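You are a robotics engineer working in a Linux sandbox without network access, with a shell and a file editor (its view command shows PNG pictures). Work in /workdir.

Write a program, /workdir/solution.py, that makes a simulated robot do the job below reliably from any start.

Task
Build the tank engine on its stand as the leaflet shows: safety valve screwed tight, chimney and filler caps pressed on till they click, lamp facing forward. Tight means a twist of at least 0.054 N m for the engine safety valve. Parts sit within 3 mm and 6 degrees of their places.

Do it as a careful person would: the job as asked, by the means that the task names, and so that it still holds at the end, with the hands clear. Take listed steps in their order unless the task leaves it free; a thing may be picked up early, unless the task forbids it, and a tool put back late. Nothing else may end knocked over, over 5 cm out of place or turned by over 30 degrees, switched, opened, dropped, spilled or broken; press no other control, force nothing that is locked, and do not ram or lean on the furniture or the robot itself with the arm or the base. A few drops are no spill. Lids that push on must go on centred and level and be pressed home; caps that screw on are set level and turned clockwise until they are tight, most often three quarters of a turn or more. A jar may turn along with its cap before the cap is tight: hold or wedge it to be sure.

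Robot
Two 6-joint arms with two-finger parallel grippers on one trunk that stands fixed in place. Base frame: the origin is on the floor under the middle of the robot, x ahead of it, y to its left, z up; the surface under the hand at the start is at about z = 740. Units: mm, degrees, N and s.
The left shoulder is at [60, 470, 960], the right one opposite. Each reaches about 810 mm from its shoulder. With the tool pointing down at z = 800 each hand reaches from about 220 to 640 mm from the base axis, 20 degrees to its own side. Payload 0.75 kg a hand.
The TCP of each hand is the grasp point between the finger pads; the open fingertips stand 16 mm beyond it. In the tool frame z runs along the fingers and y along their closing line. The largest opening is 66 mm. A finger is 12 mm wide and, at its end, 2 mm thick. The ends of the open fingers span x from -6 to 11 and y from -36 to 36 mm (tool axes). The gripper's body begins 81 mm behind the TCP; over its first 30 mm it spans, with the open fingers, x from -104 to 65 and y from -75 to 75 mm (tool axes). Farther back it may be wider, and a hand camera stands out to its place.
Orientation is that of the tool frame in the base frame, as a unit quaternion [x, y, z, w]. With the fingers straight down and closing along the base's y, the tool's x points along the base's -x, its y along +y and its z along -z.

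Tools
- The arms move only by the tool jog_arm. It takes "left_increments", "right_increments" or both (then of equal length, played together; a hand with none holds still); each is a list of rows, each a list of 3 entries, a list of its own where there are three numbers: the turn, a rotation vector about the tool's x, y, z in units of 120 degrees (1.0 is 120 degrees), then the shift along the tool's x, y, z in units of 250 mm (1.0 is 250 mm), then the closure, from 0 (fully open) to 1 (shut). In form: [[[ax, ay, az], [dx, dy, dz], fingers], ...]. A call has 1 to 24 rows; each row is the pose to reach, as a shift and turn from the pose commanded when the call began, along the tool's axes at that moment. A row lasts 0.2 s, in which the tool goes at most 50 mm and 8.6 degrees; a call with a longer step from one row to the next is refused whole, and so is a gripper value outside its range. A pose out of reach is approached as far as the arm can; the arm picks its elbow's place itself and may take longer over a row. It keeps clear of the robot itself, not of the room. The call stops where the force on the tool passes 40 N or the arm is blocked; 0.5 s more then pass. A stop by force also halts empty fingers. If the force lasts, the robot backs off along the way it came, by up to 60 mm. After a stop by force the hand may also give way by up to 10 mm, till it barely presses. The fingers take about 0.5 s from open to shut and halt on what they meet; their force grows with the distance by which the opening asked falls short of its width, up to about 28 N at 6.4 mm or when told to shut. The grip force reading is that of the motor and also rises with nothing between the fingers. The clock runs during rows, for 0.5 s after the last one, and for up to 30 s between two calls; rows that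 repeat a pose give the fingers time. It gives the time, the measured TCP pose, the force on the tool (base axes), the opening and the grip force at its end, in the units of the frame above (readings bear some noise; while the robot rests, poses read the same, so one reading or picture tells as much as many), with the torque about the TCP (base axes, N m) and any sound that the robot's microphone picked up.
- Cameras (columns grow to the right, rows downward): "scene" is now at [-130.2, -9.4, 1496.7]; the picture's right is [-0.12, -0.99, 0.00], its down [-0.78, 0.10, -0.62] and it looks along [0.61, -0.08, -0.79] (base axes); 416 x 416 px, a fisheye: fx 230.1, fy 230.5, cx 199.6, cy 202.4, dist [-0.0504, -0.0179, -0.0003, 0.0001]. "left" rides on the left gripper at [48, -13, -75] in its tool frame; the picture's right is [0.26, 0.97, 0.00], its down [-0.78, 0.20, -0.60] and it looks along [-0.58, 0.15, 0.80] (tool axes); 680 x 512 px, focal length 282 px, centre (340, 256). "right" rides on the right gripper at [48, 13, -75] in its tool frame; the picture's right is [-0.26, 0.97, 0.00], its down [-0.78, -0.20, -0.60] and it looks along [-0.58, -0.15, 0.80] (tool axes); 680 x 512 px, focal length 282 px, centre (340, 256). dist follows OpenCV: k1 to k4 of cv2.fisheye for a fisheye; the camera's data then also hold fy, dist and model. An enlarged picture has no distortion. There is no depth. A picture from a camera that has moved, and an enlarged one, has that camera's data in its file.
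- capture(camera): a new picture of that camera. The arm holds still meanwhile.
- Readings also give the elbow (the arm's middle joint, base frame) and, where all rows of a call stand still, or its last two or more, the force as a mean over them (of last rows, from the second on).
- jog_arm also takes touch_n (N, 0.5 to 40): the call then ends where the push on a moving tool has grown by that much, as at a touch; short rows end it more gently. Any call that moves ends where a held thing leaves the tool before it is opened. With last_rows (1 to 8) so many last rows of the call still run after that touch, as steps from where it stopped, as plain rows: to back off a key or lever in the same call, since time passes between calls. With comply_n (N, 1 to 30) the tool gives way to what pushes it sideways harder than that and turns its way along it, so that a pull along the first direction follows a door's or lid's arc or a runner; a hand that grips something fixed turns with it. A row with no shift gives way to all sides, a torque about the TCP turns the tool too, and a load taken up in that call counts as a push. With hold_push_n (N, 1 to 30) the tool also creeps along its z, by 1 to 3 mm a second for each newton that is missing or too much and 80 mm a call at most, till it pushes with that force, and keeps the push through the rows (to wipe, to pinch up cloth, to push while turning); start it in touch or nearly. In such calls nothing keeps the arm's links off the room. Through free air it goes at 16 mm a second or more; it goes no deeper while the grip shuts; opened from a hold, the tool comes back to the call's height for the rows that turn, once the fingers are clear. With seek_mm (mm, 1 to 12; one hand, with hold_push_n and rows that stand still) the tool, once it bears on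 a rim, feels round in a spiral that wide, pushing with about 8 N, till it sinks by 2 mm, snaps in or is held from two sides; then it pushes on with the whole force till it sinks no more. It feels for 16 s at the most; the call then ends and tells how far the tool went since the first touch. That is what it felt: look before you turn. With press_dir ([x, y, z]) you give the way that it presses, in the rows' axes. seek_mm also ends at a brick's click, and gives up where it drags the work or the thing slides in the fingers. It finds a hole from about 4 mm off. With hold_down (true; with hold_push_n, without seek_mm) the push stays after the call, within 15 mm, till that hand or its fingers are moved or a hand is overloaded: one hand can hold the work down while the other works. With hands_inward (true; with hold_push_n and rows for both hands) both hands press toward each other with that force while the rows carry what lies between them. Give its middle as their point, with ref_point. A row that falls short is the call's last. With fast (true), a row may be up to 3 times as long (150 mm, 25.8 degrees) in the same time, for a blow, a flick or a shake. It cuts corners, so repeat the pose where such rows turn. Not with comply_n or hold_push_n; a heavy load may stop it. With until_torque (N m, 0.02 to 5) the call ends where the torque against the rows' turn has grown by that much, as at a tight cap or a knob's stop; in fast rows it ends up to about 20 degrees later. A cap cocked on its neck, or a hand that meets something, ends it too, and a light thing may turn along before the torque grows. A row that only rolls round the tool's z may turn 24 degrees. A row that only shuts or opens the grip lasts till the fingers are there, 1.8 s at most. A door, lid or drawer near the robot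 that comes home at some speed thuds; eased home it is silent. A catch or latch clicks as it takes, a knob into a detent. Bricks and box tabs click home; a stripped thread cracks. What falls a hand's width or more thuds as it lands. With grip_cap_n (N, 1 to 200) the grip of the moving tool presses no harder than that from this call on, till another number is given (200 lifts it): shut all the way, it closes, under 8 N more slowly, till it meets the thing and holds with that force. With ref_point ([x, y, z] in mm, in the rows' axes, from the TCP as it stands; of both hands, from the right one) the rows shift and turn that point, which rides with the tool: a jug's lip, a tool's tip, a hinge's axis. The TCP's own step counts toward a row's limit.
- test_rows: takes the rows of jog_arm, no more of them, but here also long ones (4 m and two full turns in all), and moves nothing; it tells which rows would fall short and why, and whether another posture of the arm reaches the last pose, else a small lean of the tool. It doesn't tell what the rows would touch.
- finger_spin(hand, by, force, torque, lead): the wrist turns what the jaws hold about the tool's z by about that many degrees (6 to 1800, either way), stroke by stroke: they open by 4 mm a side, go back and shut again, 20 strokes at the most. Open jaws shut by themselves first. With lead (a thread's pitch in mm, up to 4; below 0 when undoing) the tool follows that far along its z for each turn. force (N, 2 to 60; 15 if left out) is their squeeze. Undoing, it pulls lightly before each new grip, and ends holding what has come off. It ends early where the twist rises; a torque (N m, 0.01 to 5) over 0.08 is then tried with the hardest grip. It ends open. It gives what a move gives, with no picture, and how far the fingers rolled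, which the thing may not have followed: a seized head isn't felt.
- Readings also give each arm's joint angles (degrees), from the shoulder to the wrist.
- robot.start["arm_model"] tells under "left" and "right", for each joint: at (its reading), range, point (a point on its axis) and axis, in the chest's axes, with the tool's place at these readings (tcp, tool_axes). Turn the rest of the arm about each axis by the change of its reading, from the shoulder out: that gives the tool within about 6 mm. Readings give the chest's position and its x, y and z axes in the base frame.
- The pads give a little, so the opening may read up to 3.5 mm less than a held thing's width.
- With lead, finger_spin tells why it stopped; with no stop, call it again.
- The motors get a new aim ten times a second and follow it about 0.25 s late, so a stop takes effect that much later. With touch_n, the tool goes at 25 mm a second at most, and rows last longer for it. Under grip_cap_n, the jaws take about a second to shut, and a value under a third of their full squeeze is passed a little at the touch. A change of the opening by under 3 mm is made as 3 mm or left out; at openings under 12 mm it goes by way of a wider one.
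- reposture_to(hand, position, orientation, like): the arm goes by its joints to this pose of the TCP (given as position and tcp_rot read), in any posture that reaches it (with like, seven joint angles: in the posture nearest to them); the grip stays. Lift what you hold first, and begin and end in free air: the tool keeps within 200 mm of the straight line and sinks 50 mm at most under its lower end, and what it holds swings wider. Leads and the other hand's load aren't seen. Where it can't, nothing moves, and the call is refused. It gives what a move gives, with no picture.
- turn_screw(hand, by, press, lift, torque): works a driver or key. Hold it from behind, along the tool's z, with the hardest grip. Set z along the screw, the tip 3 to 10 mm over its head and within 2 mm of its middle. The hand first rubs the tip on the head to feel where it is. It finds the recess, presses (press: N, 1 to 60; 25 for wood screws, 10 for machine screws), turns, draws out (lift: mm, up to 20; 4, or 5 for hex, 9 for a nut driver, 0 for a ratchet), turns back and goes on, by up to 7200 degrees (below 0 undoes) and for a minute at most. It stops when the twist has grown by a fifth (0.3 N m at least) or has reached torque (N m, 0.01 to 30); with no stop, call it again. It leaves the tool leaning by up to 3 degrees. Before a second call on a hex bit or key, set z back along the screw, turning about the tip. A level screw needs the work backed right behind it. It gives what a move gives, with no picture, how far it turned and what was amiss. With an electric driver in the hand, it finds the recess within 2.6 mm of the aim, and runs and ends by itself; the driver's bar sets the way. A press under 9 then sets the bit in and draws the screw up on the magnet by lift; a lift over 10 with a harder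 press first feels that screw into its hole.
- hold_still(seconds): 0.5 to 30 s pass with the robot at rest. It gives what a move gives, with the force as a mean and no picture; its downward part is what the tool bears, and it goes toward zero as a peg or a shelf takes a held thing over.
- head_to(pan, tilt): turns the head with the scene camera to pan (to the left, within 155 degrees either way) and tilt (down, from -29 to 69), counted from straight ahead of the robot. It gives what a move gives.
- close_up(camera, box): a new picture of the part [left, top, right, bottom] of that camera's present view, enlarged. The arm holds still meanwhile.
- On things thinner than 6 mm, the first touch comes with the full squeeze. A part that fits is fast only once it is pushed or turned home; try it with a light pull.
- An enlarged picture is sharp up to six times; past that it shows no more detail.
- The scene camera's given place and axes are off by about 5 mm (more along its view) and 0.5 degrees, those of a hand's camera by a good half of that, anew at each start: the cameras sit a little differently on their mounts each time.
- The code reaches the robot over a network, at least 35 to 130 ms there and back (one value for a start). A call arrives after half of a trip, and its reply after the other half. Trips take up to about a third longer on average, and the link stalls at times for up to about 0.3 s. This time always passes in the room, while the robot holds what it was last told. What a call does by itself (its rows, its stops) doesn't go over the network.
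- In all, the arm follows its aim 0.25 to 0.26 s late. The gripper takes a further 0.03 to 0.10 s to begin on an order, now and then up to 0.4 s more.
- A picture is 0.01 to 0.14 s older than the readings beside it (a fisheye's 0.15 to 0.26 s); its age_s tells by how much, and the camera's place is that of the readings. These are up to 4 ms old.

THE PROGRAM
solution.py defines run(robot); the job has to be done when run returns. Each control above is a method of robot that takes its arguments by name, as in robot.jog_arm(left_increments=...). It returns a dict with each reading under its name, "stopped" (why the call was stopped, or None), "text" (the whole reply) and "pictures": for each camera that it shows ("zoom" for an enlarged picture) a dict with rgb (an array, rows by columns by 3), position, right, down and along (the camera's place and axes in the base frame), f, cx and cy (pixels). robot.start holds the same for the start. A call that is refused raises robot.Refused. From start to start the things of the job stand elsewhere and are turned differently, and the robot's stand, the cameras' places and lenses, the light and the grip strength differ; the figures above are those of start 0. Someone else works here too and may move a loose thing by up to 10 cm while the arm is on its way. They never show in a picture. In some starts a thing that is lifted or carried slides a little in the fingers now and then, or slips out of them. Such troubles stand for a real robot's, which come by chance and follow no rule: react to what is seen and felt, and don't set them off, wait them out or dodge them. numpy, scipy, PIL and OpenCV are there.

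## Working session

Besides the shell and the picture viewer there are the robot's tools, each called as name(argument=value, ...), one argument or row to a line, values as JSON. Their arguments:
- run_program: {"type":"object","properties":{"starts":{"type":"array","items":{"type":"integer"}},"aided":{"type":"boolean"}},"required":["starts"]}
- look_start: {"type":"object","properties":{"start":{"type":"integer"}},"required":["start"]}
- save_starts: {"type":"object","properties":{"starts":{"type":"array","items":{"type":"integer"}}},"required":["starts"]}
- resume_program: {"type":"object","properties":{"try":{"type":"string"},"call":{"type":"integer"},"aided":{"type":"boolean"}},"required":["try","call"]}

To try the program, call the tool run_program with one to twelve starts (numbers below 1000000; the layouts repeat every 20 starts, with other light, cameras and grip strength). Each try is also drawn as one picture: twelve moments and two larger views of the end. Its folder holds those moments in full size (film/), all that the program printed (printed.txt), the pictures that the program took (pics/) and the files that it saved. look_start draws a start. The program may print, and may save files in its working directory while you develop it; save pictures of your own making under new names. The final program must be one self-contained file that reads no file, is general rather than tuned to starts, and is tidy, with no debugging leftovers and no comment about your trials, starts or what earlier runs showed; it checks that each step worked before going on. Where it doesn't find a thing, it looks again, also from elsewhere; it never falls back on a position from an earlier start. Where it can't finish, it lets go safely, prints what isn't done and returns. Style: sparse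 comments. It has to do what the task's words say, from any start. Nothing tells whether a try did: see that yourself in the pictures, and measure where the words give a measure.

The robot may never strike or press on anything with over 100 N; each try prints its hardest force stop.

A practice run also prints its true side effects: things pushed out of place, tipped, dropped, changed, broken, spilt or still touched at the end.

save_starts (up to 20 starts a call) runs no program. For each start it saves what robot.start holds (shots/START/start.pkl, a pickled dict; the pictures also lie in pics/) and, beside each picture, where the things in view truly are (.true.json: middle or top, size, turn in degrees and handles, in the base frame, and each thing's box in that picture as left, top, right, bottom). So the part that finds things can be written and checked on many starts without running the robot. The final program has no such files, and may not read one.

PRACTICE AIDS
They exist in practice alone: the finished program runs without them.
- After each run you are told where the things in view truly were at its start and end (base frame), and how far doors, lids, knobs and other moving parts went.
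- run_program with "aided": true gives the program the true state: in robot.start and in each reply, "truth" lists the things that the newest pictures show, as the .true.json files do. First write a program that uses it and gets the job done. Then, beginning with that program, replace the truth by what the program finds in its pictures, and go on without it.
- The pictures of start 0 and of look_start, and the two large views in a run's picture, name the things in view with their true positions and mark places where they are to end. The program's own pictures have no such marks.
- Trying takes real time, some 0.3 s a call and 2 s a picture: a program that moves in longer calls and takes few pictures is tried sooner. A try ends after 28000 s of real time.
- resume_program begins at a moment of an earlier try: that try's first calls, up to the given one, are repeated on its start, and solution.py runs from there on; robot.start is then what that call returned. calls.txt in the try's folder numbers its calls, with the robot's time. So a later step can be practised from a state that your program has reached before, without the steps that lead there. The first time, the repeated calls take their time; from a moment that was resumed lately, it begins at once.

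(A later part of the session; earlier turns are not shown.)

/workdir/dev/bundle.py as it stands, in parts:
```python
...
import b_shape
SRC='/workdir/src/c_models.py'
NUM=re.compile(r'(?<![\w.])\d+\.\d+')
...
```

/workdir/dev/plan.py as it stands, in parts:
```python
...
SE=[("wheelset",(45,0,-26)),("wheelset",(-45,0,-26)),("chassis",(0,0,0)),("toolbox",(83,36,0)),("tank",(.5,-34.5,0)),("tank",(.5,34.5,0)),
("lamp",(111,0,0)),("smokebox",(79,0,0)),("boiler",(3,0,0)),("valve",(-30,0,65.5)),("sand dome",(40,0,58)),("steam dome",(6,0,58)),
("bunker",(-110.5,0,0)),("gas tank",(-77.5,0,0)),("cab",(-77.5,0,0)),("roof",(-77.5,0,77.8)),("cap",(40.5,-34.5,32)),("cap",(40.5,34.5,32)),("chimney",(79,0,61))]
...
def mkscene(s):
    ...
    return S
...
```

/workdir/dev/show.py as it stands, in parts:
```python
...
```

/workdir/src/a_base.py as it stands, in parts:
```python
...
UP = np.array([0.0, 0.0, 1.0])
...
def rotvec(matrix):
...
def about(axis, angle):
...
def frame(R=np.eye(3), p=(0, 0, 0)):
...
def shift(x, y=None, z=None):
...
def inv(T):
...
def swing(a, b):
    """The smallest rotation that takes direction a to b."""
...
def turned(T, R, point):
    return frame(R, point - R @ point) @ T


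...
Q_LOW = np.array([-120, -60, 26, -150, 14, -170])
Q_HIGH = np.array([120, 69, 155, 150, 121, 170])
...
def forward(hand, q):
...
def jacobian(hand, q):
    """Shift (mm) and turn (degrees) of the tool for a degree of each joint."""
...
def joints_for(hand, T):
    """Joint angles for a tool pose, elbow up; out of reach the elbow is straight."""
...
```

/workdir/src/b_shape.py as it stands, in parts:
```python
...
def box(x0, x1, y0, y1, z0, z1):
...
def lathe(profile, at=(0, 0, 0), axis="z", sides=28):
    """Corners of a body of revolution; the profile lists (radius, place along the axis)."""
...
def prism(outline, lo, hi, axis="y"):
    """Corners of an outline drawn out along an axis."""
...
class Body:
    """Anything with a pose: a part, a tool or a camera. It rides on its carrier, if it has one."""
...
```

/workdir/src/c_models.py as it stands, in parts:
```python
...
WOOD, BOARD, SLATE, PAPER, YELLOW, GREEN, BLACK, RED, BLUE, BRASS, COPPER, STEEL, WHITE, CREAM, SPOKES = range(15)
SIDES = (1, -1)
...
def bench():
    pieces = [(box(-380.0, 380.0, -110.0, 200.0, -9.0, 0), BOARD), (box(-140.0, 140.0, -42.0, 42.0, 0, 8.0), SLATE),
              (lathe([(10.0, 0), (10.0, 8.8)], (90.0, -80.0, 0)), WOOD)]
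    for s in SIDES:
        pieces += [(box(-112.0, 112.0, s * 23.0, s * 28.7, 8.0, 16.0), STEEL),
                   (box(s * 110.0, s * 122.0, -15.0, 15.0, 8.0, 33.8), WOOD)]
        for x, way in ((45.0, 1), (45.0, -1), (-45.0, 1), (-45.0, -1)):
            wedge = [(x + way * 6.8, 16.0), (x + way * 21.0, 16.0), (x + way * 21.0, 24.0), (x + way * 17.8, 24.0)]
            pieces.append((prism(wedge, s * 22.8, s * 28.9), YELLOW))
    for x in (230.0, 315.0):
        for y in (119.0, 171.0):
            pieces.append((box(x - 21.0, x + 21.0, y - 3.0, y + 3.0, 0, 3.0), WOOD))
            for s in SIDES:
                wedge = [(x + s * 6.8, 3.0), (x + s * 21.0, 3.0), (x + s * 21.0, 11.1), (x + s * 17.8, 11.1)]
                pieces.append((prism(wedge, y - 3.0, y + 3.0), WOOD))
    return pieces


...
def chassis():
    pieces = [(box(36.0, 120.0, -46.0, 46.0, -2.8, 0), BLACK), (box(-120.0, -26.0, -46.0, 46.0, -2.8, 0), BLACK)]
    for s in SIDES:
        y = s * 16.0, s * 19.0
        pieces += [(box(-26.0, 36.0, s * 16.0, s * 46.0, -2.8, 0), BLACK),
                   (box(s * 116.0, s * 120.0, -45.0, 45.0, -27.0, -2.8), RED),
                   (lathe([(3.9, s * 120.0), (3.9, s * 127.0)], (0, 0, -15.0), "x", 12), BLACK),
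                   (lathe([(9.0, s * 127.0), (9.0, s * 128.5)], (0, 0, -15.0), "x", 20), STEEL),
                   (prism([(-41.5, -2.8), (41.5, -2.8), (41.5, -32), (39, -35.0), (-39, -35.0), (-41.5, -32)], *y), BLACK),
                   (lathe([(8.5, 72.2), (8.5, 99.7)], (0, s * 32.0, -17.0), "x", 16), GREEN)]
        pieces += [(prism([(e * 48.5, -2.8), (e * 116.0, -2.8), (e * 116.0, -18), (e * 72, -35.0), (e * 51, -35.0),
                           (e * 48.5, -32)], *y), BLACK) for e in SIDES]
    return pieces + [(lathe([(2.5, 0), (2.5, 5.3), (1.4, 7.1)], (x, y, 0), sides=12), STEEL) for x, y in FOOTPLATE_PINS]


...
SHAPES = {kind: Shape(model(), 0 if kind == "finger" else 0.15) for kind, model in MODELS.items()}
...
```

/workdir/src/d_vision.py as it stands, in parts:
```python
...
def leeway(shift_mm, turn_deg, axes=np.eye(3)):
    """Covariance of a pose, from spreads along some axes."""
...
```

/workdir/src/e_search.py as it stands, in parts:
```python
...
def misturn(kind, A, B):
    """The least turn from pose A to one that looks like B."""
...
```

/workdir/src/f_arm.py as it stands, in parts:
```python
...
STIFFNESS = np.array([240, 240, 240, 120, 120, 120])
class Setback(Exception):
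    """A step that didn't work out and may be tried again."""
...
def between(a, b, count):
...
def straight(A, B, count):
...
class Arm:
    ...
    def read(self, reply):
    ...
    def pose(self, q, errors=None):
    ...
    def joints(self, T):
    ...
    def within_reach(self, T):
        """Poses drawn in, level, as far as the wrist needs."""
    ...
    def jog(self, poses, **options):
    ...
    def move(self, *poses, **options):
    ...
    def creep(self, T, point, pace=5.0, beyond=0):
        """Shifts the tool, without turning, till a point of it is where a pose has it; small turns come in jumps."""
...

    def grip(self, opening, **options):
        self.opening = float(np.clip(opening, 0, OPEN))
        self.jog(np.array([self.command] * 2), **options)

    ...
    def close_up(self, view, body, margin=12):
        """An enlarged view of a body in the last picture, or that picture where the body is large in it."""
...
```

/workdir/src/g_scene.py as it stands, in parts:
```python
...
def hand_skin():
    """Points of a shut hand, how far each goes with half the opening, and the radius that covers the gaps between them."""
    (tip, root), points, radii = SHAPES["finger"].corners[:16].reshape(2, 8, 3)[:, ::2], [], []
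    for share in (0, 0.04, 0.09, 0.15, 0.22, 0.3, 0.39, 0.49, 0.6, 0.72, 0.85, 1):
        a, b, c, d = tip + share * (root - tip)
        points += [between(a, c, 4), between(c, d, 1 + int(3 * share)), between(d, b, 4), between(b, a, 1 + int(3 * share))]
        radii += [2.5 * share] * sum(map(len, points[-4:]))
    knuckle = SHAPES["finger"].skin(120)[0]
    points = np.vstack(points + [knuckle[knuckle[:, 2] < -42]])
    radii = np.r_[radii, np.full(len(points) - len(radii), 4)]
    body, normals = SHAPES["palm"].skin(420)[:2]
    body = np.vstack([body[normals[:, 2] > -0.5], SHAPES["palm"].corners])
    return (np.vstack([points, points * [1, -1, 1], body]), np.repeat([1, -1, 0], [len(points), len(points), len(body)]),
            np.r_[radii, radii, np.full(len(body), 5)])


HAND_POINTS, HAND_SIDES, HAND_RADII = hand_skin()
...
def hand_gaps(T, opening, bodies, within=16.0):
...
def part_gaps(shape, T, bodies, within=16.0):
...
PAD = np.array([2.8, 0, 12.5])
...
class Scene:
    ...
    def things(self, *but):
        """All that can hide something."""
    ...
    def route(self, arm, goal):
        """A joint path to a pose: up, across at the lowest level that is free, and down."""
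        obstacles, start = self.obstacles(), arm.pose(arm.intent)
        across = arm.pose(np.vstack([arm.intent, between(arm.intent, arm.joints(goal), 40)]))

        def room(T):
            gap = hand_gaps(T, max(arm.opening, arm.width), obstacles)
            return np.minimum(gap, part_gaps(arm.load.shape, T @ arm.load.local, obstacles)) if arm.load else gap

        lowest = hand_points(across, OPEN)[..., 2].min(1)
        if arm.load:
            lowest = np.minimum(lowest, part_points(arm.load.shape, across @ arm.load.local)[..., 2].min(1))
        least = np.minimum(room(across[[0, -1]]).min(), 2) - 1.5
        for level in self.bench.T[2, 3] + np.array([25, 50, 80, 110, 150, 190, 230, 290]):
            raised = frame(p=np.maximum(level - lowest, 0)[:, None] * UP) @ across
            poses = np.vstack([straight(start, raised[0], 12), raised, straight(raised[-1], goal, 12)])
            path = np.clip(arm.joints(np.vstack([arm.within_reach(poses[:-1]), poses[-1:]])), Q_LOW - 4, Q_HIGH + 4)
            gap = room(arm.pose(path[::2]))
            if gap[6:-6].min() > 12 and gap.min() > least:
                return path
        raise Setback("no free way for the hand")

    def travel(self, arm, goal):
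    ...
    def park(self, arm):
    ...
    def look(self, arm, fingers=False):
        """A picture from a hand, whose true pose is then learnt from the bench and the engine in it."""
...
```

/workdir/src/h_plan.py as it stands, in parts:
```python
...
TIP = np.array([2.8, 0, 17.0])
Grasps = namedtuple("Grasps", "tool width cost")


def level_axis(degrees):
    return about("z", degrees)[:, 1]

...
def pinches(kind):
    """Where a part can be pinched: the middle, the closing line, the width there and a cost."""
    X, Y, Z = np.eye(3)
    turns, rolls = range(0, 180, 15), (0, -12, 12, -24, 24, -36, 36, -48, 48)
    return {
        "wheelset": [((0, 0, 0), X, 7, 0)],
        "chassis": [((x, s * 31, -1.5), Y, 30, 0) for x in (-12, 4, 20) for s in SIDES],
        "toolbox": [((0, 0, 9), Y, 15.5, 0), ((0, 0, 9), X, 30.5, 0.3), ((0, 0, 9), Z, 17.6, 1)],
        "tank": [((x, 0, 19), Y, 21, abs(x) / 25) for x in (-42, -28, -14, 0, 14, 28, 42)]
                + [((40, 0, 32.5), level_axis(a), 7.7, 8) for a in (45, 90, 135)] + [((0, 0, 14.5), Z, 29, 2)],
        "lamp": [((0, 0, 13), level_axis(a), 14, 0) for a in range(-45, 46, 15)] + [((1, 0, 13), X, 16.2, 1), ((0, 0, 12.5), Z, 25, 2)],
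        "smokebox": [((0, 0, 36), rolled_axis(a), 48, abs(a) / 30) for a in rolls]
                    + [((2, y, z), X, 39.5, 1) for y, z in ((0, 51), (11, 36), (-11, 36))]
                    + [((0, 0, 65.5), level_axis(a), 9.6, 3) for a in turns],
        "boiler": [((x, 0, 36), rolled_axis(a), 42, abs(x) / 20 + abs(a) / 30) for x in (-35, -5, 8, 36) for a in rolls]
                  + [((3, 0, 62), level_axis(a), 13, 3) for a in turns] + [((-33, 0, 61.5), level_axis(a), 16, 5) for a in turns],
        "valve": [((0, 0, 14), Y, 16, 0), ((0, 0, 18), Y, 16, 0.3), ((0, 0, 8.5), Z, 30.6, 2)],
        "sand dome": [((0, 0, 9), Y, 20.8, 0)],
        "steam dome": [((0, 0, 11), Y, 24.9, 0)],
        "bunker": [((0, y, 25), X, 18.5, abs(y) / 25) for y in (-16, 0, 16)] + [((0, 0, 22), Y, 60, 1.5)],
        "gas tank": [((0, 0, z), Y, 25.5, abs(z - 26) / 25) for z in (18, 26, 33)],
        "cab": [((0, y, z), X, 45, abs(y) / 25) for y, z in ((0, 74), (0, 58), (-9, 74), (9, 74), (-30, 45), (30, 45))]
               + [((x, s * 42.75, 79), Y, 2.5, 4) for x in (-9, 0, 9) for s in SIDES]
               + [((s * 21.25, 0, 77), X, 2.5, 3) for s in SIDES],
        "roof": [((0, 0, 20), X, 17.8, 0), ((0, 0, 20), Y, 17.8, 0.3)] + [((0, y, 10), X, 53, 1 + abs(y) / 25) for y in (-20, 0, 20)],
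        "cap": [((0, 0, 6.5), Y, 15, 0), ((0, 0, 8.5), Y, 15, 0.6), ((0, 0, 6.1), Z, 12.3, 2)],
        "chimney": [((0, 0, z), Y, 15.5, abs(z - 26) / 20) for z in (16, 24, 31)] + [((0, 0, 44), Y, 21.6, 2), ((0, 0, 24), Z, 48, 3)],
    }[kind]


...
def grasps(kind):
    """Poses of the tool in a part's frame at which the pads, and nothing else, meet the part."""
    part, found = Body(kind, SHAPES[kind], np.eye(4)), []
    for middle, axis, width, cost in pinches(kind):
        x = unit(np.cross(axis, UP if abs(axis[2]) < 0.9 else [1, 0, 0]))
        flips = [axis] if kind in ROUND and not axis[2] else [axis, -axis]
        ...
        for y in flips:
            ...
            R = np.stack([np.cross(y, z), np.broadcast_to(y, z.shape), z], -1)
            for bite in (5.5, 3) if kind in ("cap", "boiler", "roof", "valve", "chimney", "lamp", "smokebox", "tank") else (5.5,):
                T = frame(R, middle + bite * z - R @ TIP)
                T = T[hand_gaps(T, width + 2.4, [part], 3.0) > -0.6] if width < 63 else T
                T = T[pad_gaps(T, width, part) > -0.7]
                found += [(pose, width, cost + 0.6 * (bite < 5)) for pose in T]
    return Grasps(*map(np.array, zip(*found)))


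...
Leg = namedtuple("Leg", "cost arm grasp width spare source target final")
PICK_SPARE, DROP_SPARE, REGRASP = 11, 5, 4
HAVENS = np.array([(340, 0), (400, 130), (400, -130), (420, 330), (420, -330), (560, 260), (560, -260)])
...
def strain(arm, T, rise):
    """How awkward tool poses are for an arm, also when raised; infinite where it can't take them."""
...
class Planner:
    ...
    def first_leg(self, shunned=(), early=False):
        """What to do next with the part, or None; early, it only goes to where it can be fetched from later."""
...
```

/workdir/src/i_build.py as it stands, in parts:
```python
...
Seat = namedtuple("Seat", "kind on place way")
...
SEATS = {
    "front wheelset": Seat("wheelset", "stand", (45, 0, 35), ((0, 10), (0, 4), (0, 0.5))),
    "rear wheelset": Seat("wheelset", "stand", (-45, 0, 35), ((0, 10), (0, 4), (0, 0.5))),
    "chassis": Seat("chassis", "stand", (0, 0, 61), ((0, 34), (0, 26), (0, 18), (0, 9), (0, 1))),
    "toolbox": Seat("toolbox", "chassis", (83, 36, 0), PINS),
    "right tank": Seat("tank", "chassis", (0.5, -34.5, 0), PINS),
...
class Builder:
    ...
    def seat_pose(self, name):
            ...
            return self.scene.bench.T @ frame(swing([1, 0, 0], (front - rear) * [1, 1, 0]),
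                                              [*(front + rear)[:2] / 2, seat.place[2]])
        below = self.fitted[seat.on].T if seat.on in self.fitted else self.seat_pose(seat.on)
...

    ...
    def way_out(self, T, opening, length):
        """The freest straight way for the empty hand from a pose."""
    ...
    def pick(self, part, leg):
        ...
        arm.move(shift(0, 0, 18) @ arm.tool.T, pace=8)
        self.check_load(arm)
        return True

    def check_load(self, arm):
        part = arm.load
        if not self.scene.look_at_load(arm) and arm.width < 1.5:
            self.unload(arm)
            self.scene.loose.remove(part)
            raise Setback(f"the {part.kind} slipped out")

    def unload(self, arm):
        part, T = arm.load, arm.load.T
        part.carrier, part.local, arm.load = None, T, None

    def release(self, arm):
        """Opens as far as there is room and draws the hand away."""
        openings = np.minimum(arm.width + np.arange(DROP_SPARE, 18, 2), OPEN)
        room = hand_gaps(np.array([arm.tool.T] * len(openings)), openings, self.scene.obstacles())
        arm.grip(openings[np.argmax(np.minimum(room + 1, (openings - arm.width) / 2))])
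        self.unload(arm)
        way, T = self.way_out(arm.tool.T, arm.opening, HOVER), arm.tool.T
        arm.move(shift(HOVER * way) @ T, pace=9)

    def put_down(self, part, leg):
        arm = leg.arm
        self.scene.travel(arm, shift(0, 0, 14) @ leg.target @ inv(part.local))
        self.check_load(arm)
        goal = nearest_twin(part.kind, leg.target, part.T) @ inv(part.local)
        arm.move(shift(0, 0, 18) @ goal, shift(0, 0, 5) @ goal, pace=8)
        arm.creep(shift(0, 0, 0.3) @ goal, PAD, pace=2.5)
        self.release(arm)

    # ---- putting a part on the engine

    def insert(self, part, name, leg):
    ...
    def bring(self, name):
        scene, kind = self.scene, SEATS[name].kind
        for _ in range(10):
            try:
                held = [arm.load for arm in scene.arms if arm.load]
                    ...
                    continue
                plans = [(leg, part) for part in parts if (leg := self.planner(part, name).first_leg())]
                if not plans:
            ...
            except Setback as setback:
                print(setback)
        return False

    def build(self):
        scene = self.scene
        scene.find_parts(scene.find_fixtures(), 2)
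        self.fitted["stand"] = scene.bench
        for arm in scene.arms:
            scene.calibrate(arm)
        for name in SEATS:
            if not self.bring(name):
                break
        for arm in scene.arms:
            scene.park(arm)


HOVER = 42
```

View /workdir/v/leaf.png

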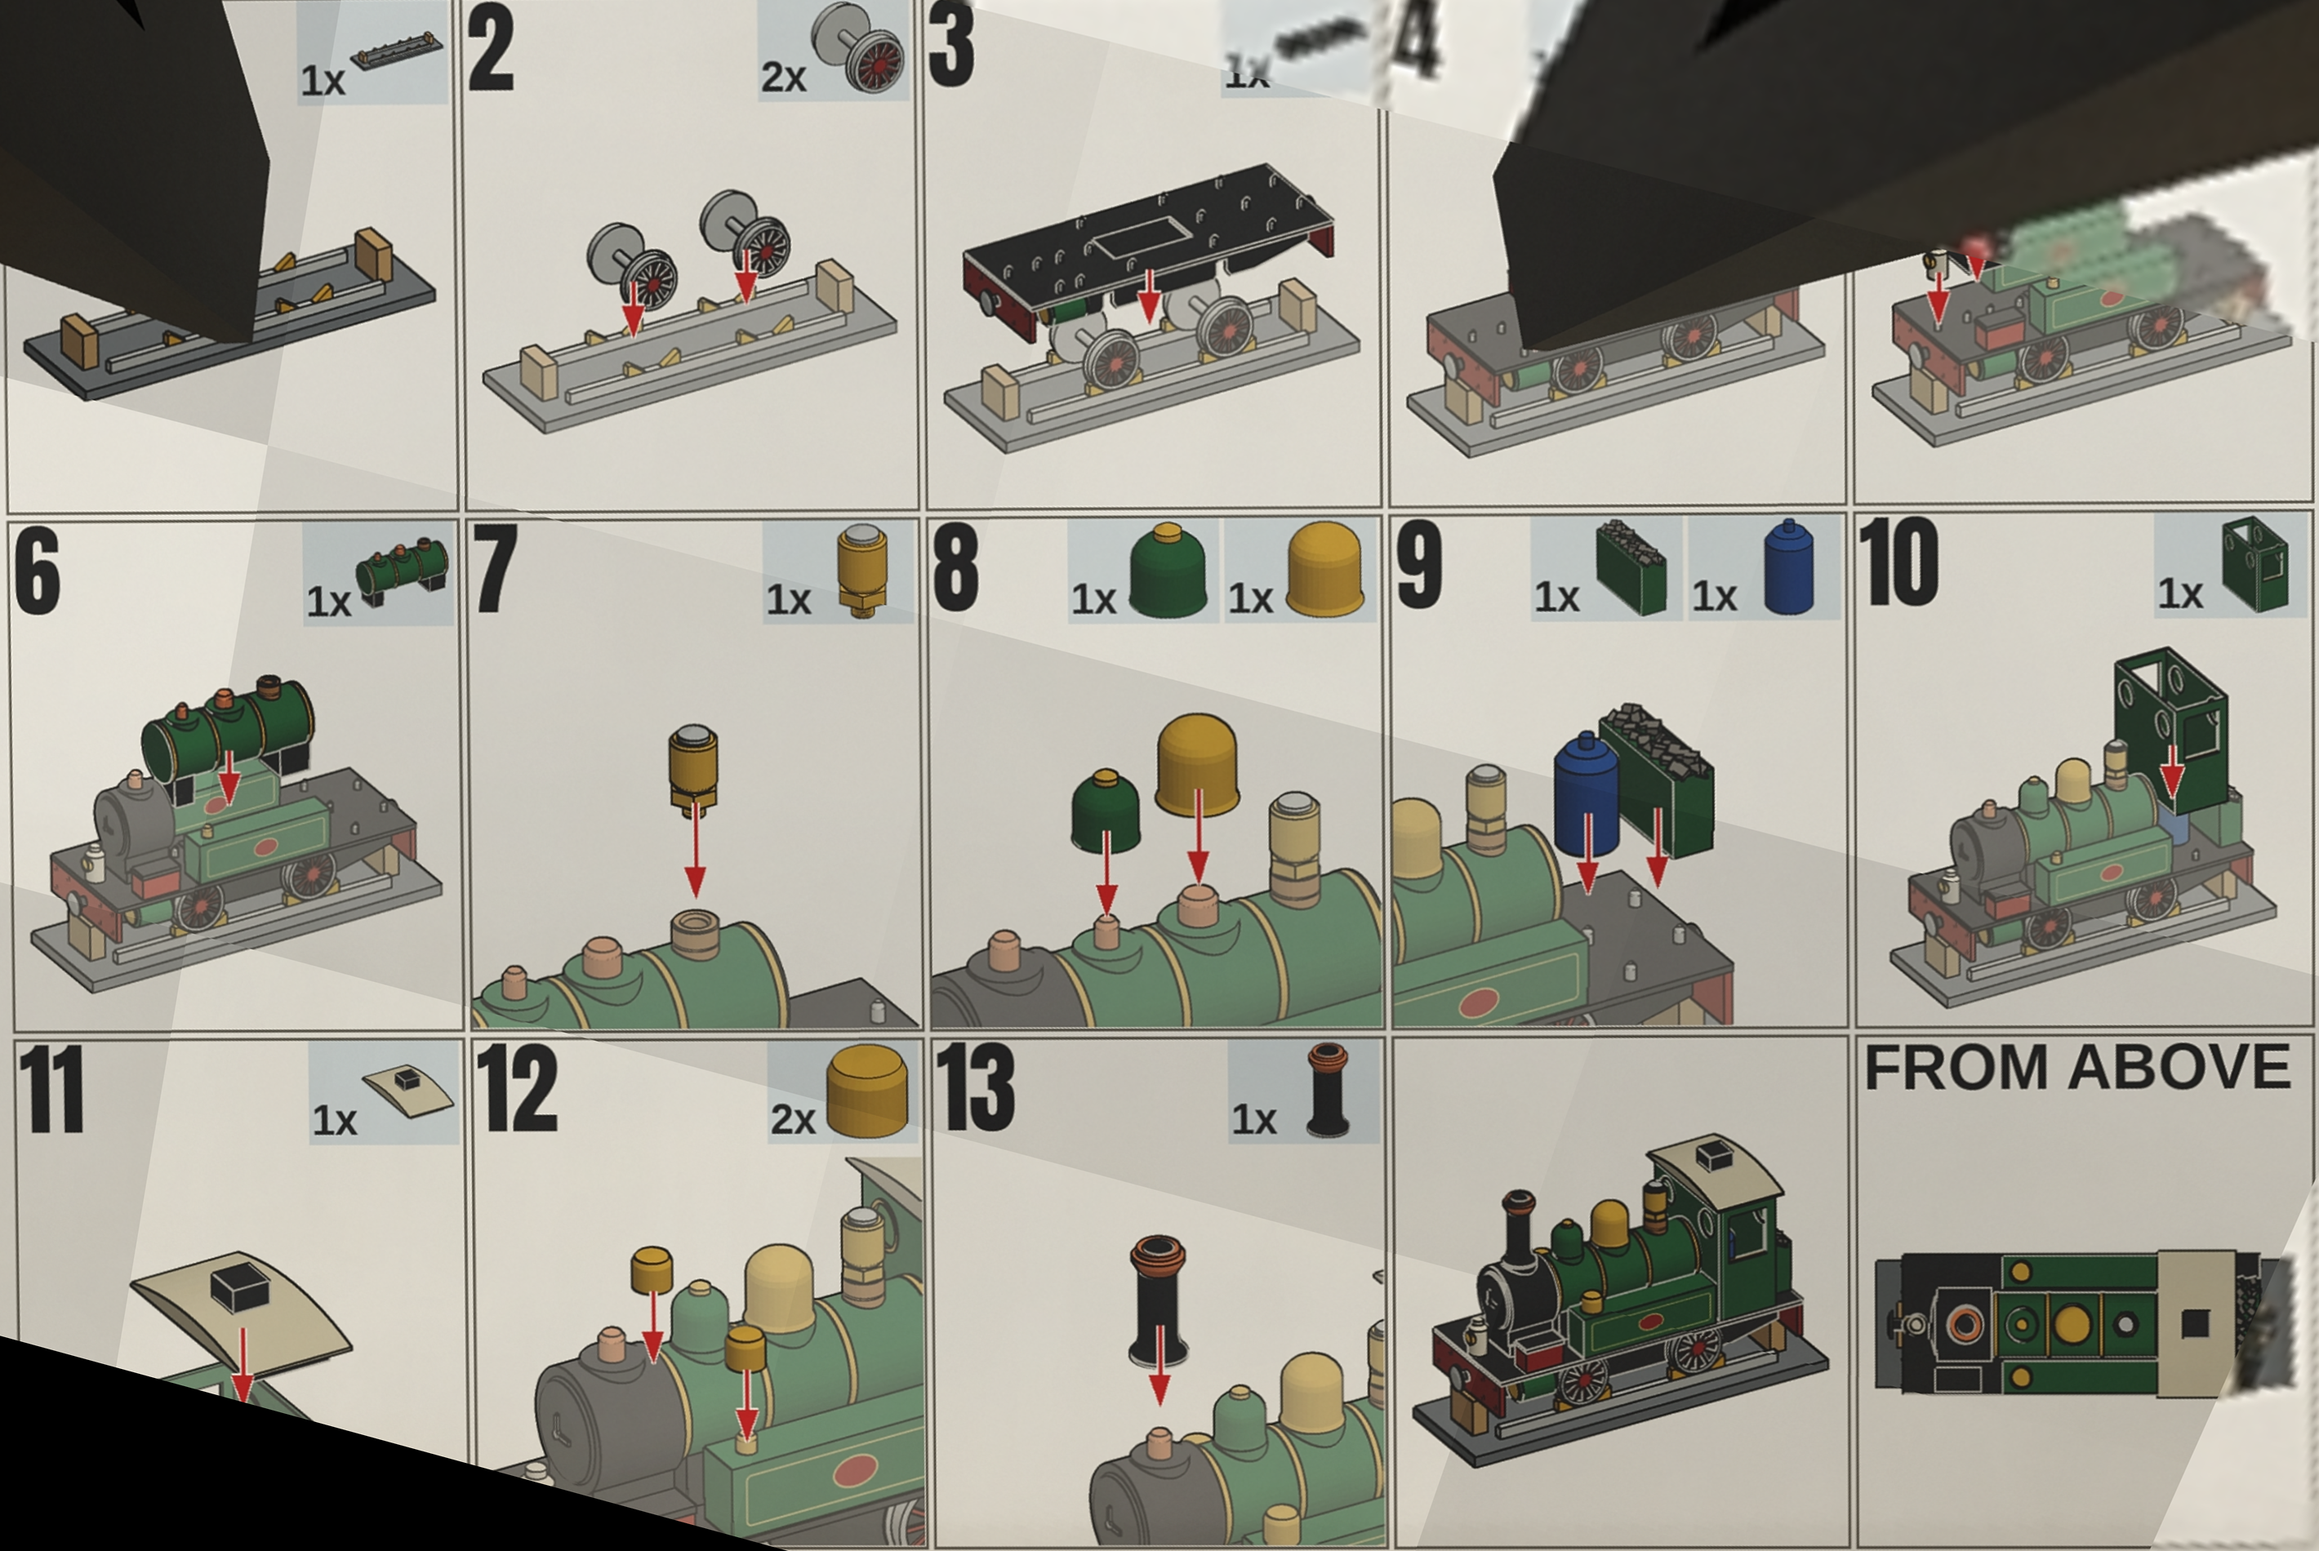

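```bash
cd /workdir && python3 dev/show.py 22 0 111 118 120 && python3 -c "
import json
T=json.load(open('shots/0/pics/000_scene.true.json'))
T=T['things'] if isinstance(T,dict) else T
for x in T: print({k:v for k,v in x.items() if k!='box'})
" | cut -c1-260
```

```text
{'name': 'wheelset', 'centre': [385.0, 136.0, 771.0], 'size': [42.0, 57.0, 42.0], 'yaw': -90.0, 'tilt': 3, 'foot_top_z': [749.0, 793.0]}
{'name': 'wheelset', 'centre': [321.0, -2.0, 765.0], 'size': [42.0, 57.0, 42.0], 'yaw': -65.0, 'tilt': 13, 'foot_top_z': [738.0, 792.0]}
{'name': 'engine chassis', 'centre': [400.0, -178.0, 770.0], 'size': [260.0, 92.0, 42.0], 'yaw': -94.0, 'tilt': 0, 'foot_top_z': [749.0, 791.0]}
{'name': 'side tank', 'centre': [449.0, 44.0, 767.0], 'size': [105.0, 21.0, 36.0], 'yaw': 57.0, 'tilt': 0, 'foot_top_z': [749.0, 785.0]}
{'name': 'side tank', 'centre': [485.0, 161.0, 767.0], 'size': [105.0, 21.0, 36.0], 'yaw': 134.0, 'tilt': 0, 'foot_top_z': [749.0, 785.0]}
{'name': 'smokebox', 'centre': [623.0, -64.0, 784.0], 'size': [41.0, 48.0, 71.0], 'yaw': 78.0, 'tilt': 0, 'foot_top_z': [749.0, 820.0]}
{'name': 'engine boiler', 'centre': [635.0, 210.0, 779.0], 'size': [114.0, 42.0, 67.0], 'yaw': 43.0, 'tilt': 6, 'foot_top_z': [740.0, 818.0]}
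{'name': 'gas tank', 'centre': [602.0, -607.0, 753.0], 'size': [26.0, 26.0, 49.0], 'yaw': 178.0, 'tilt': 90, 'foot_top_z': [735.0, 771.0]}
{'name': 'engine cab', 'centre': [585.0, -380.0, 791.0], 'size': [45.0, 88.0, 84.0], 'yaw': -94.0, 'tilt': 0, 'foot_top_z': [749.0, 833.0]}
{'name': 'coal bunker', 'centre': [429.0, -582.0, 749.0], 'size': [19.0, 60.0, 36.0], 'yaw': 82.0, 'tilt': 90, 'foot_top_z': [740.0, 759.0]}
{'name': 'cab roof', 'centre': [331.0, -453.0, 761.0], 'size': [53.0, 96.0, 25.0], 'yaw': 179.0, 'tilt': 0, 'foot_top_z': [749.0, 774.0]}
{'name': 'steam dome', 'centre': [532.0, -557.0, 762.0], 'size': [25.0, 25.0, 27.0], 'yaw': -95.0, 'tilt': 0, 'foot_top_z': [749.0, 776.0]}
{'name': 'sand dome', 'centre': [368.0, -346.0, 760.0], 'size': [21.0, 21.0, 23.0], 'yaw': -92.0, 'tilt': 0, 'foot_top_z': [749.0, 772.0]}
{'name': 'head lamp', 'centre': [613.0, -113.0, 761.0], 'size': [14.0, 14.0, 25.0], 'yaw': 154.0, 'tilt': 0, 'foot_top_z': [749.0, 774.0]}
{'name': 'footplate toolbox', 'centre': [398.0, -414.0, 758.0], 'size': [31.0, 16.0, 18.0], 'yaw': -180.0, 'tilt': 0, 'foot_top_z': [749.0, 767.0]}
{'name': 'engine safety valve', 'centre': [665.0, 92.0, 748.0], 'size': [17.0, 16.0, 31.0], 'yaw': -167.0, 'tilt': 90, 'foot_top_z': [740.0, 756.0]}
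```

View /workdir/v/a.png

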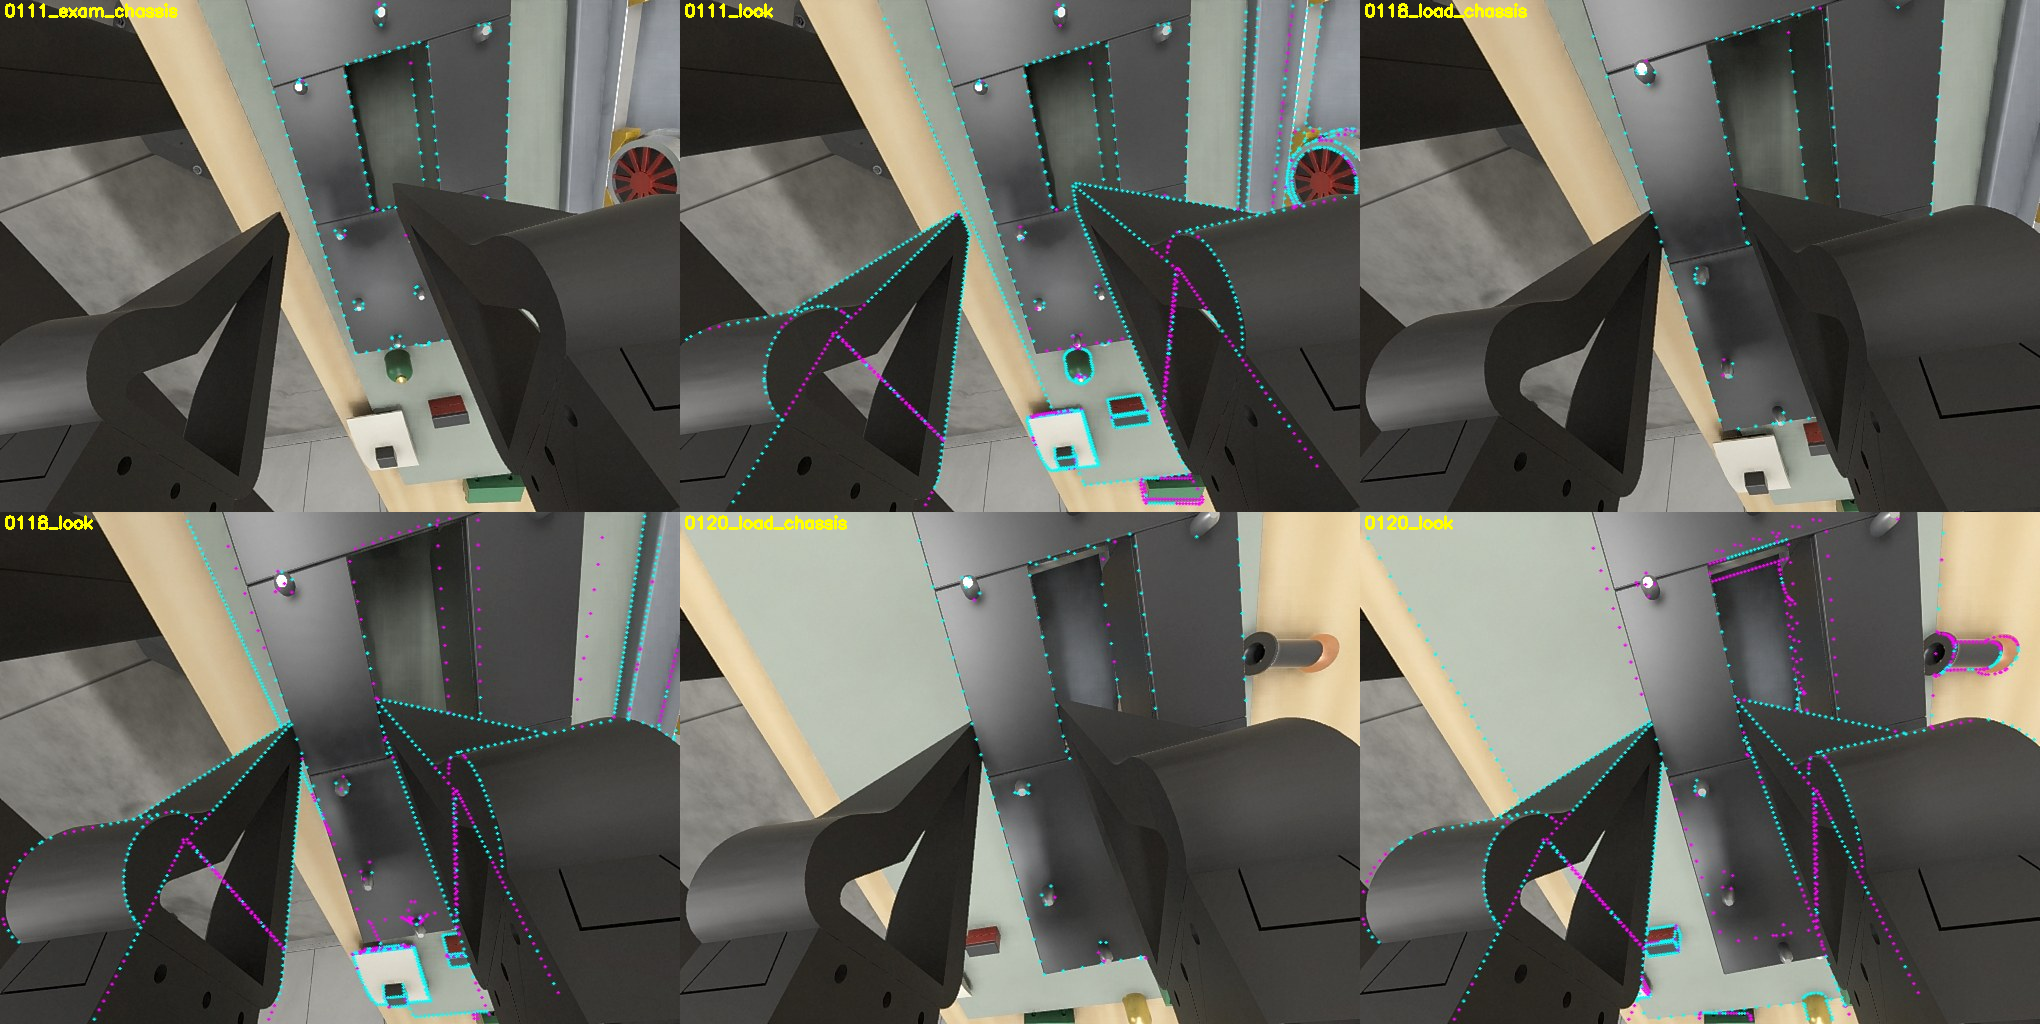

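```bash
cd /workdir && python3 - <<'EOF'
import re
def sub(f,a,b,n=1):
    s=open(f).read(); assert s.count(a)>=1,(f,a); open(f,'w').write(s.replace(a,b) if n==0 else s.replace(a,b,n))
f='src/c_models.py'
sub(f,"(box(s * 110.0, s * 122.0, -15.0, 15.0, 8.0, 33.8), WOOD)]","(box(s * 112.0, s * 124.0, -15.0, 15.0, 8.0, 33.8) + [2, 0, 0], WOOD)]")
sub(f,"""                   (prism([(-41.5, -2.8), (41.5, -2.8), (41.5, -32), (39, -35.0), (-39, -35.0), (-41.5, -32)], *y), BLACK),
                   (lathe([(8.5, 72.2), (8.5, 99.7)], (0, s * 32.0, -17.0), "x", 16), GREEN)]
        pieces += [(prism([(e * 48.5, -2.8), (e * 116.0, -2.8), (e * 116.0, -18), (e * 72, -35.0), (e * 51, -35.0),
                           (e * 48.5, -32)], *y), BLACK) for e in SIDES]
""","""                   (box(-51, 47, *y, -22.5, -2.8), BLACK), (box(-43, 39, *y, -35, -22.5), BLACK),
                   (lathe([(8.5, 72.2), (8.5, 99.7)], (0, s * 32.0, -17.0), "x", 16), GREEN)]
        pieces += [(prism([(slot, -2.8), (e * 116.0, -2.8), (e * 116.0, -24), (e * 71, -35.0), (slot, -35.0)], *y), BLACK)
                   for e, slot in ((1, 47), (-1, -51))]
""")
f='src/h_plan.py'
sub(f,'''"chassis": [((x, s * 31, -1.5), Y, 30, 0) for x in (-12, 4, 20) for s in SIDES],''','''"chassis": [((3, s * 31, -3.5), Y, 30, 0) for s in SIDES],''')
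EOF
cat > dev/farcap.py <<'EOF'
from plan import *
from scipy.optimize import differential_evolution
G0=[Body(k,SHAPES[k],shift(0,0,61)@shift(*p)) for k,p in SE]
import g_scene
g_scene.HAND_RADII[:]*=0.4
obs=[b for b in G0[2:16]]
# table of clearance over azimuth, lean, pad x, tilt
az=np.arange(0,360,5.); ln=np.arange(-45,46,2.5)
stands=sorted({(round(mkscene(s).bench.T[0,3]/10)*10,round(mkscene(s).bench.T[1,3]/10)*10) for s in range(20)}); print(stands)
S=mkscene(0)
for name,padx,bite,tilt in(('mid',0,4,0),('edge',3.5,3,0),('edge t6',3.5,3,6),('edge t12',3.5,3,12)):
    A,L,Tl=[x.ravel() for x in np.meshgrid(az,ln,[0] if not tilt else [-tilt,0,tilt])]
    R=about('z',A)@about('x',Tl)@about('y',L)@DOWN
    best=[]
    for sgn in (1,-1):
        tip=np.array([2.8+sgn*padx,0,17-bite]); 
        T=frame(R,np.array([40.5,-34.5,61+29+2+12.3-1.5])-R@tip)
        best.append((T,hand_gaps(T,15+3.5,obs,8.0)))
    T=np.vstack([b[0] for b in best]); gap=np.concatenate([b[1] for b in best])
    out=[]
    for x,y in stands:
        W=frame(about('z',90),(x,y,749))@shift(2,0,0)
        ok=np.any([np.isfinite(strain(a,W@T,10)) for a in S.arms],0)
        out.append(gap[ok].max())
    print(name,np.round(out,1))
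EOF
cd dev && timeout 500 python3 farcap.py
```

```text
[(480, -130), (480, -30), (480, 20), (480, 70), (530, -180), (530, -80), (530, -30), (530, 20)]
mid [ 5.4  0.4  4.2  6.4  4.8 -3.  -2.7 -0.5]
edge [ 6.8  2.4  6.7  6.9  6.8 -0.6 -0.6  1.1]
edge t6 [6.8 3.8 6.7 6.9 6.8 0.2 0.1 3.8]
edge t12 [6.8 5.2 6.7 6.9 6.8 1.4 1.5 5.2]
```

```bash
cd /workdir && python3 - <<'EOF'
def sub(f,a,b,n=1):
    s=open(f).read(); assert s.count(a)>=1,(f,a); open(f,'w').write(s.replace(a,b) if n==0 else s.replace(a,b,n))
f='src/g_scene.py'
sub(f,"radii += [2.5 * share]","radii += [1.5 * share]")
sub(f,'''        """A joint path to a pose: up, across at the lowest level that is free, and down."""
        obstacles, start = self.obstacles(), arm.pose(arm.intent)
        across = arm.pose(np.vstack([arm.intent, between(arm.intent, arm.joints(goal), 40)]))

        def room(T):
            gap = hand_gaps(T, max(arm.opening, arm.width), obstacles)
            return np.minimum(gap, part_gaps(arm.load.shape, T @ arm.load.local, obstacles)) if arm.load else gap
''','''        """A joint path to a pose: up, across at the lowest level that is free, and down."""
        obstacles, start = self.obstacles(), arm.pose(arm.intent)
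        across = arm.pose(np.vstack([arm.intent, between(arm.intent, arm.joints(goal), 40)]))

        def room(T):
            gap = hand_gaps(T, max(arm.opening, arm.width), obstacles)
            return np.minimum(gap, part_gaps(arm.load.shape, T @ arm.load.local, obstacles)) if arm.load else gap
''')
sub(f,'''        least = np.minimum(room(across[[0, -1]]).min(), 2) - 1.5
        for level in self.bench.T[2, 3] + np.array([25, 50, 80, 110, 150, 190, 230, 290]):
            raised = frame(p=np.maximum(level - lowest, 0)[:, None] * UP) @ across
            poses = np.vstack([straight(start, raised[0], 12), raised, straight(raised[-1], goal, 12)])
            path = np.clip(arm.joints(np.vstack([arm.within_reach(poses[:-1]), poses[-1:]])), Q_LOW - 4, Q_HIGH + 4)
            gap = room(arm.pose(path[::2]))
            if gap[6:-6].min() > 12 and gap.min() > least:
                return path
        raise Setback("no free way for the hand")
''','''        needed = np.repeat(np.minimum([room(across[:1])[0], 13.5, room(across[-1:])[0]], [4, 13.5, 4]) - 1.5, [6, 21, 6])
        found = []
        for slant in (0, 1):
            for level in self.bench.T[2, 3] + np.array([25, 50, 80, 110, 150, 190, 230, 290]):
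                ways = UP + slant * across[:, :3, 2] * [1, 1, 0] / np.minimum(across[:, 2:3, 2], -0.7)
                raised = frame(p=np.maximum(level - lowest, 0)[:, None] * ways) @ across
                poses = np.vstack([straight(start, raised[0], 12), raised, straight(raised[-1], goal, 12)])
                path = np.clip(arm.joints(np.vstack([arm.within_reach(poses[:-1]), poses[-1:]])), Q_LOW - 4, Q_HIGH + 4)
                found.append(((room(arm.pose(path[::2])) - needed).min(), path))
                if found[-1][0] > 0:
                    return path
        spare, path = max(found, key=lambda f: f[0])
        if spare < -3:
            raise Setback("no free way for the hand")
        return path
''')
f='src/h_plan.py'
sub(f,'''((0, 0, 8.5), Y, 15, 0.6), ((0, 0, 6.1)''','''((0, 0, 8.5), Y, 15, 0.6), ((0, 0, 10.3), Y, 15, 1.5), ((0, 0, 6.1)''')
sub(f,'''            for bite in (5.5, 3) if kind in ("cap", "boiler", "roof", "valve", "chimney", "lamp", "smokebox", "tank") else (5.5,):
                T = frame(R, middle + bite * z - R @ TIP)
''','''            for aside, bite, toll in BITES[:4 if kind == "cap" else 1 if kind in PLAIN else 2]:
                T = frame(R, middle - R @ (TIP + [aside, 0, -bite]))
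''')
sub(f,"cost + 0.6 * (bite < 5))","cost + toll)")
sub(f,'''Grasps = namedtuple("Grasps", "tool width cost")
''','''Grasps = namedtuple("Grasps", "tool width cost")
# Where on the pad a part is met: aside of its middle line and behind its tip, and a cost.
BITES = ((0, 5.5, 0), (0, 3, 0.6), (3, 3, 1.6), (-3, 3, 1.6))
PLAIN = ("wheelset", "chassis", "toolbox", "sand dome", "steam dome", "bunker", "gas tank", "cab")
''')
sub(f,"PICK_SPARE, DROP_SPARE, REGRASP = 11, 5, 4","PICK_SPARE, DROP_SPARE, REGRASP = 11, 4, 4")
f='src/f_arm.py'
sub(f,'''    def grip(self, opening, **options):''','''    def press(self, force, steps=6):
        """Leans on what the tool touches with a force that grows to that given, then eases off; True at a click."""
        rest = joints_for(self.hand, self.command)
        lever = np.degrees(jacobian(self.hand, self.q)[:3].T @ force) / 1000
        lean = np.degrees(lever / STIFFNESS)
        for share in between(0.25, 1, steps):
            self.jog(forward(self.hand, rest + [[share], [share]] * lean))
            clicked = "click" in self.reply["text"]
            if clicked:
                break
        self.jog(forward(self.hand, rest + [[share / 2], [0], [0]] * lean))
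        self.intent = self.q
        return clicked

    def grip(self, opening, **options):''')
f='src/i_build.py'
sub(f,'''"chassis": Seat("chassis", "stand", (0, 0, 61)''','''"chassis": Seat("chassis", "stand", (2, 0, 61)''')
sub(f,"[*(front + rear)[:2] / 2, seat.place[2]])","(front + rear) / 2 * [1, 1, 0] + seat.place)")
sub(f,'''        self.release(arm)

    def seated(''','''        self.check_load(arm)
        print("down", np.round((inv(self.seat_pose(name)) @ part.T)[:3, 3], 1), np.round(misturn(part.kind, self.seat_pose(name), part.T), 1))
        if part.kind in ("cap", "chimney"):
            print("click", arm.press(-30 * UP))
        if part.kind == "valve":
            return self.screw(arm, part, name)
        self.release(arm)

    def screw(self, arm, part, name):
        scene, axis = self.scene, self.seat_pose(name)[:3, 3]
        angles, held = np.arange(-60, 61, 5), inv(part.local)
        upright = frame(swing(part.T[:3, 2], UP) @ part.T[:3, :3], [*axis[:2], part.T[2, 3]])
        poses = turned(upright @ held, about("z", angles), axis)
        free = np.isfinite(strain(arm, poses, 2)) & (hand_gaps(poses, 24, scene.obstacles()) > 3)
        first, last = (12 + s * max(np.argmin(np.r_[free[12::s], False]) - 1, 0) for s in (1, -1))
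        print("stroke", angles[first], angles[last])
        stroke = poses[last:13][::-1]
        arm.grip(0, grip_cap_n=14)
        for _ in range(8):
            arm.move(*shift(0, 0, -1.5) @ stroke, pace=12)
            arm.grip(23)
            self.unload(arm) if arm.load else None
            view = scene.look(arm)
            near = arm.close_up(view, part)
            fit([near], [part], {part: leeway(1.5, [3, 3, 15])}, scene.things(part), (3, 1.5, 1))
            print("valve", np.round((inv(self.seat_pose(name)) @ part.T)[:3, 3], 1), np.round(rotvec(part.T[:3, :3]), 1), arm.reply["text"][-300:])
            stroke = (shift(0, 0, part.T[2, 3] - upright[2, 3]) @ poses)[last:first + 1][::-1]
            arm.move(*stroke[::-1], pace=20)
            arm.creep(stroke[0], PAD)
            arm.grip(0)
        arm.grip(26, grip_cap_n=200)
        arm.move(shift(HOVER * self.way_out(arm.tool.T, arm.opening, HOVER)) @ arm.tool.T, pace=9)

    def seated(''')
sub(f,'''        for _ in range(10):
            try:''','''        shunned = []
        for _ in range(9):
            leg = None
            try:''')
sub(f,"first_leg())]","first_leg(shunned))]")
sub(f,'''                print(setback)
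        return False
''','''                print(setback)
                if leg and not held:
                    shunned.append((leg.arm, leg.source @ leg.grasp))
                self.recover()
        return False

    def recover(self):
        for arm in self.scene.arms:
            if arm.load and arm.width < 1:
                self.scene.loose.remove(arm.load)
                self.unload(arm)
            if not arm.in_step:
                arm.move(shift(0, 0, 25) @ arm.tool.T, pace=8)
                self.scene.park(arm)
''')
sub(f,'''            if not self.bring(name):
                break
''','''            if SEATS[name].on in self.fitted and not self.bring(name):
                print("FAILED", name)
                if any(arm.load for arm in scene.arms):
                    break
''')
f='src/a_base.py'
sub(f,"return frame(R, point - R @ point) @ T","return frame(R, point - R @ point) @ T")
EOF
cd dev && timeout 550 python3 plan.py 0 1 2 3 4 5 6 7 8 9 10 11 12 13 14 15 16 17 18 19 > ../v/plan.txt 2>&1; cut -c1-420 ../v/plan.txt
```

```text
{'chassis': 88, 'cab': 766, 'boiler': 3900, 'tank': 1410, 'roof': 664, 'smokebox': 1748, 'bunker': 384, 'gas tank': 144, 'wheelset': 10, 'chimney': 321, 'steam dome': 48, 'toolbox': 288, 'sand dome': 48, 'valve': 196, 'lamp': 1388, 'cap': 584} 3.322378079
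0 [ 530. -180.] 25s  [chimney inf R10/19/29] [lamp inf R8/30/30] tank:L5/15/15,R0/8/8, tank:L5/15/15,R0/8/8, smokebox:R10/30/30,R0/15/15, boiler:L7/20/25,R2/8/8, valve:L23/37/38,R5/30/60, gas tank:R9/30/60,R1/8/8,
1 [530. -80.] 29s  [cap inf R9/23/22] wheelset:L6/7/15,R1/27/15, tank:L5/7/8,R1/30/30, lamp:R6/0/0,L1/22/22, smokebox:L7/30/30,R1/25/25, valve:L16/39/8,R5/30/60, cap:FAIL
2 [530.  20.] 14s  toolbox:R7/0/0,L1/0/0, tank:L7/8/8,L2/45/45, lamp:FAIL valve:L13/10/8,L5/30/60, gas tank:R10/30/30,R5/45/45, cap:FAIL
3 [530. -30.] 21s  [lamp inf L9/37/38] chassis:R5/17/8,R0/15/15, tank:L8/45/45, smokebox:L6/25/25,L1/22/23, valve:FAIL sand dome:R8/61/68, cap:FAIL chimney:R12/40/36,R4/32/60,
4 [ 480. -130.] 12s  [smokebox 9 L18/43/40] wheelset:L5/7/8,R0/8/8, lamp:FAIL boiler:L9/47/52, valve:FAIL chimney:R7/30/68,
5 [480.  70.] 12s  toolbox:L8/30/30, lamp:R6/7/8,L1/8/8, boiler:FAIL sand dome:R11/33/6,L5/25/68, chimney:R11/35/6,L4/32/60,
6 [480.  20.] 28s  [cap 10 R13/30/30] [gas tank inf R5/15/15] toolbox:R13/29/60,L1/0/0, lamp:R6/22/23,L1/8/8, smokebox:L14/25/25,L8/50/30,L0/8/8, valve:FAIL cap:R11/15/15,L4/15/15,
7 [530.  20.] 11s  [smokebox 9 L14/45/45] toolbox:R11/69/15,L1/0/0, lamp:R6/8/8,L1/8/8, cap:FAIL
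8 [480. -30.] 8s  [smokebox 6 L6/38/38] cap:L11/37/38,
9 [530. -80.] 28s  [chimney inf R12/34/3] [cap inf R14/38/37] [lamp inf L10/45/45] wheelset:L5/5/15,R1/21/15, tank:L5/7/8,R1/30/30, boiler:L18/45/46,R2/15/15, valve:L10/8/7,R5/30/60, cap:FAIL
10 [480. -30.] 28s  [chimney inf R9/36/45] [cap inf R14/8/8] lamp:R7/30/30,L1/8/8, valve:L11/11/22,L5/30/60, cap:L8/30/30,
11 [530.  20.] 7s  toolbox:R7/0/0,L1/0/0, lamp:R6/7/8,L1/8/8, valve:L15/31/30,L5/30/60,
12 [530.  20.] 9s  [valve 5 L12/23/22] toolbox:R7/0/0,L1/0/0, tank:L7/8/8,L2/45/45, smokebox:L8/30/30,L0/15/15, cap:FAIL
13 [480.  70.] 19s  [chimney inf L12/28/14] [cap inf STUCK] [lamp inf L6/7/8] toolbox:R7/0/0,L1/0/0, smokebox:L8/12/17,L3/58/23, cap:FAIL
14 [ 530. -180.] 32s  [chimney inf R11/31/21] [cap 13 R11/15/23] [smokebox inf R12/50/50] tank:L5/10/15,R0/8/8, lamp:FAIL boiler:L8/27/25,R2/8/8, valve:L10/15/15,R5/23/68,
15 [480. -30.] 15s  [lamp inf L8/37/38] valve:L10/15/15,L5/30/60, cap:R14/0/0,L8/30/30,
16 [530. -80.] 23s  wheelset:L5/5/15,R1/21/15, tank:L5/7/8,R1/30/30, lamp:R9/45/45,L1/22/22, boiler:L7/10/15,R2/15/15, valve:R11/9/7,R5/30/60, cab:FAIL cap:FAIL chimney:FAIL
17 [530. -80.] 16s  [cap inf STUCK] [valve 12 L25/48/45] wheelset:L5/7/8,R1/21/15, tank:L6/8/8,R1/30/30, tank:L5/8/8,R0/8/8, smokebox:L10/37/38,R1/25/25, boiler:L9/51/45, cap:FAIL
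18 [ 480. -130.] 28s  [cap inf R10/37/38] tank:L5/8/8,R0/8/8, tank:L5/7/8,R0/8/8, smokebox:L8/32/32,R0/8/8, boiler:L7/15/14,R2/8/8, chimney:R11/25/21,R4/32/60,
19 [480.  70.] 16s  [valve inf L15/27/30] toolbox:R7/0/0,L1/0/0, lamp:R6/8/8,L1/8/8, cab:R7/53/38, cap:R8/7/8,L2/0/0,
```

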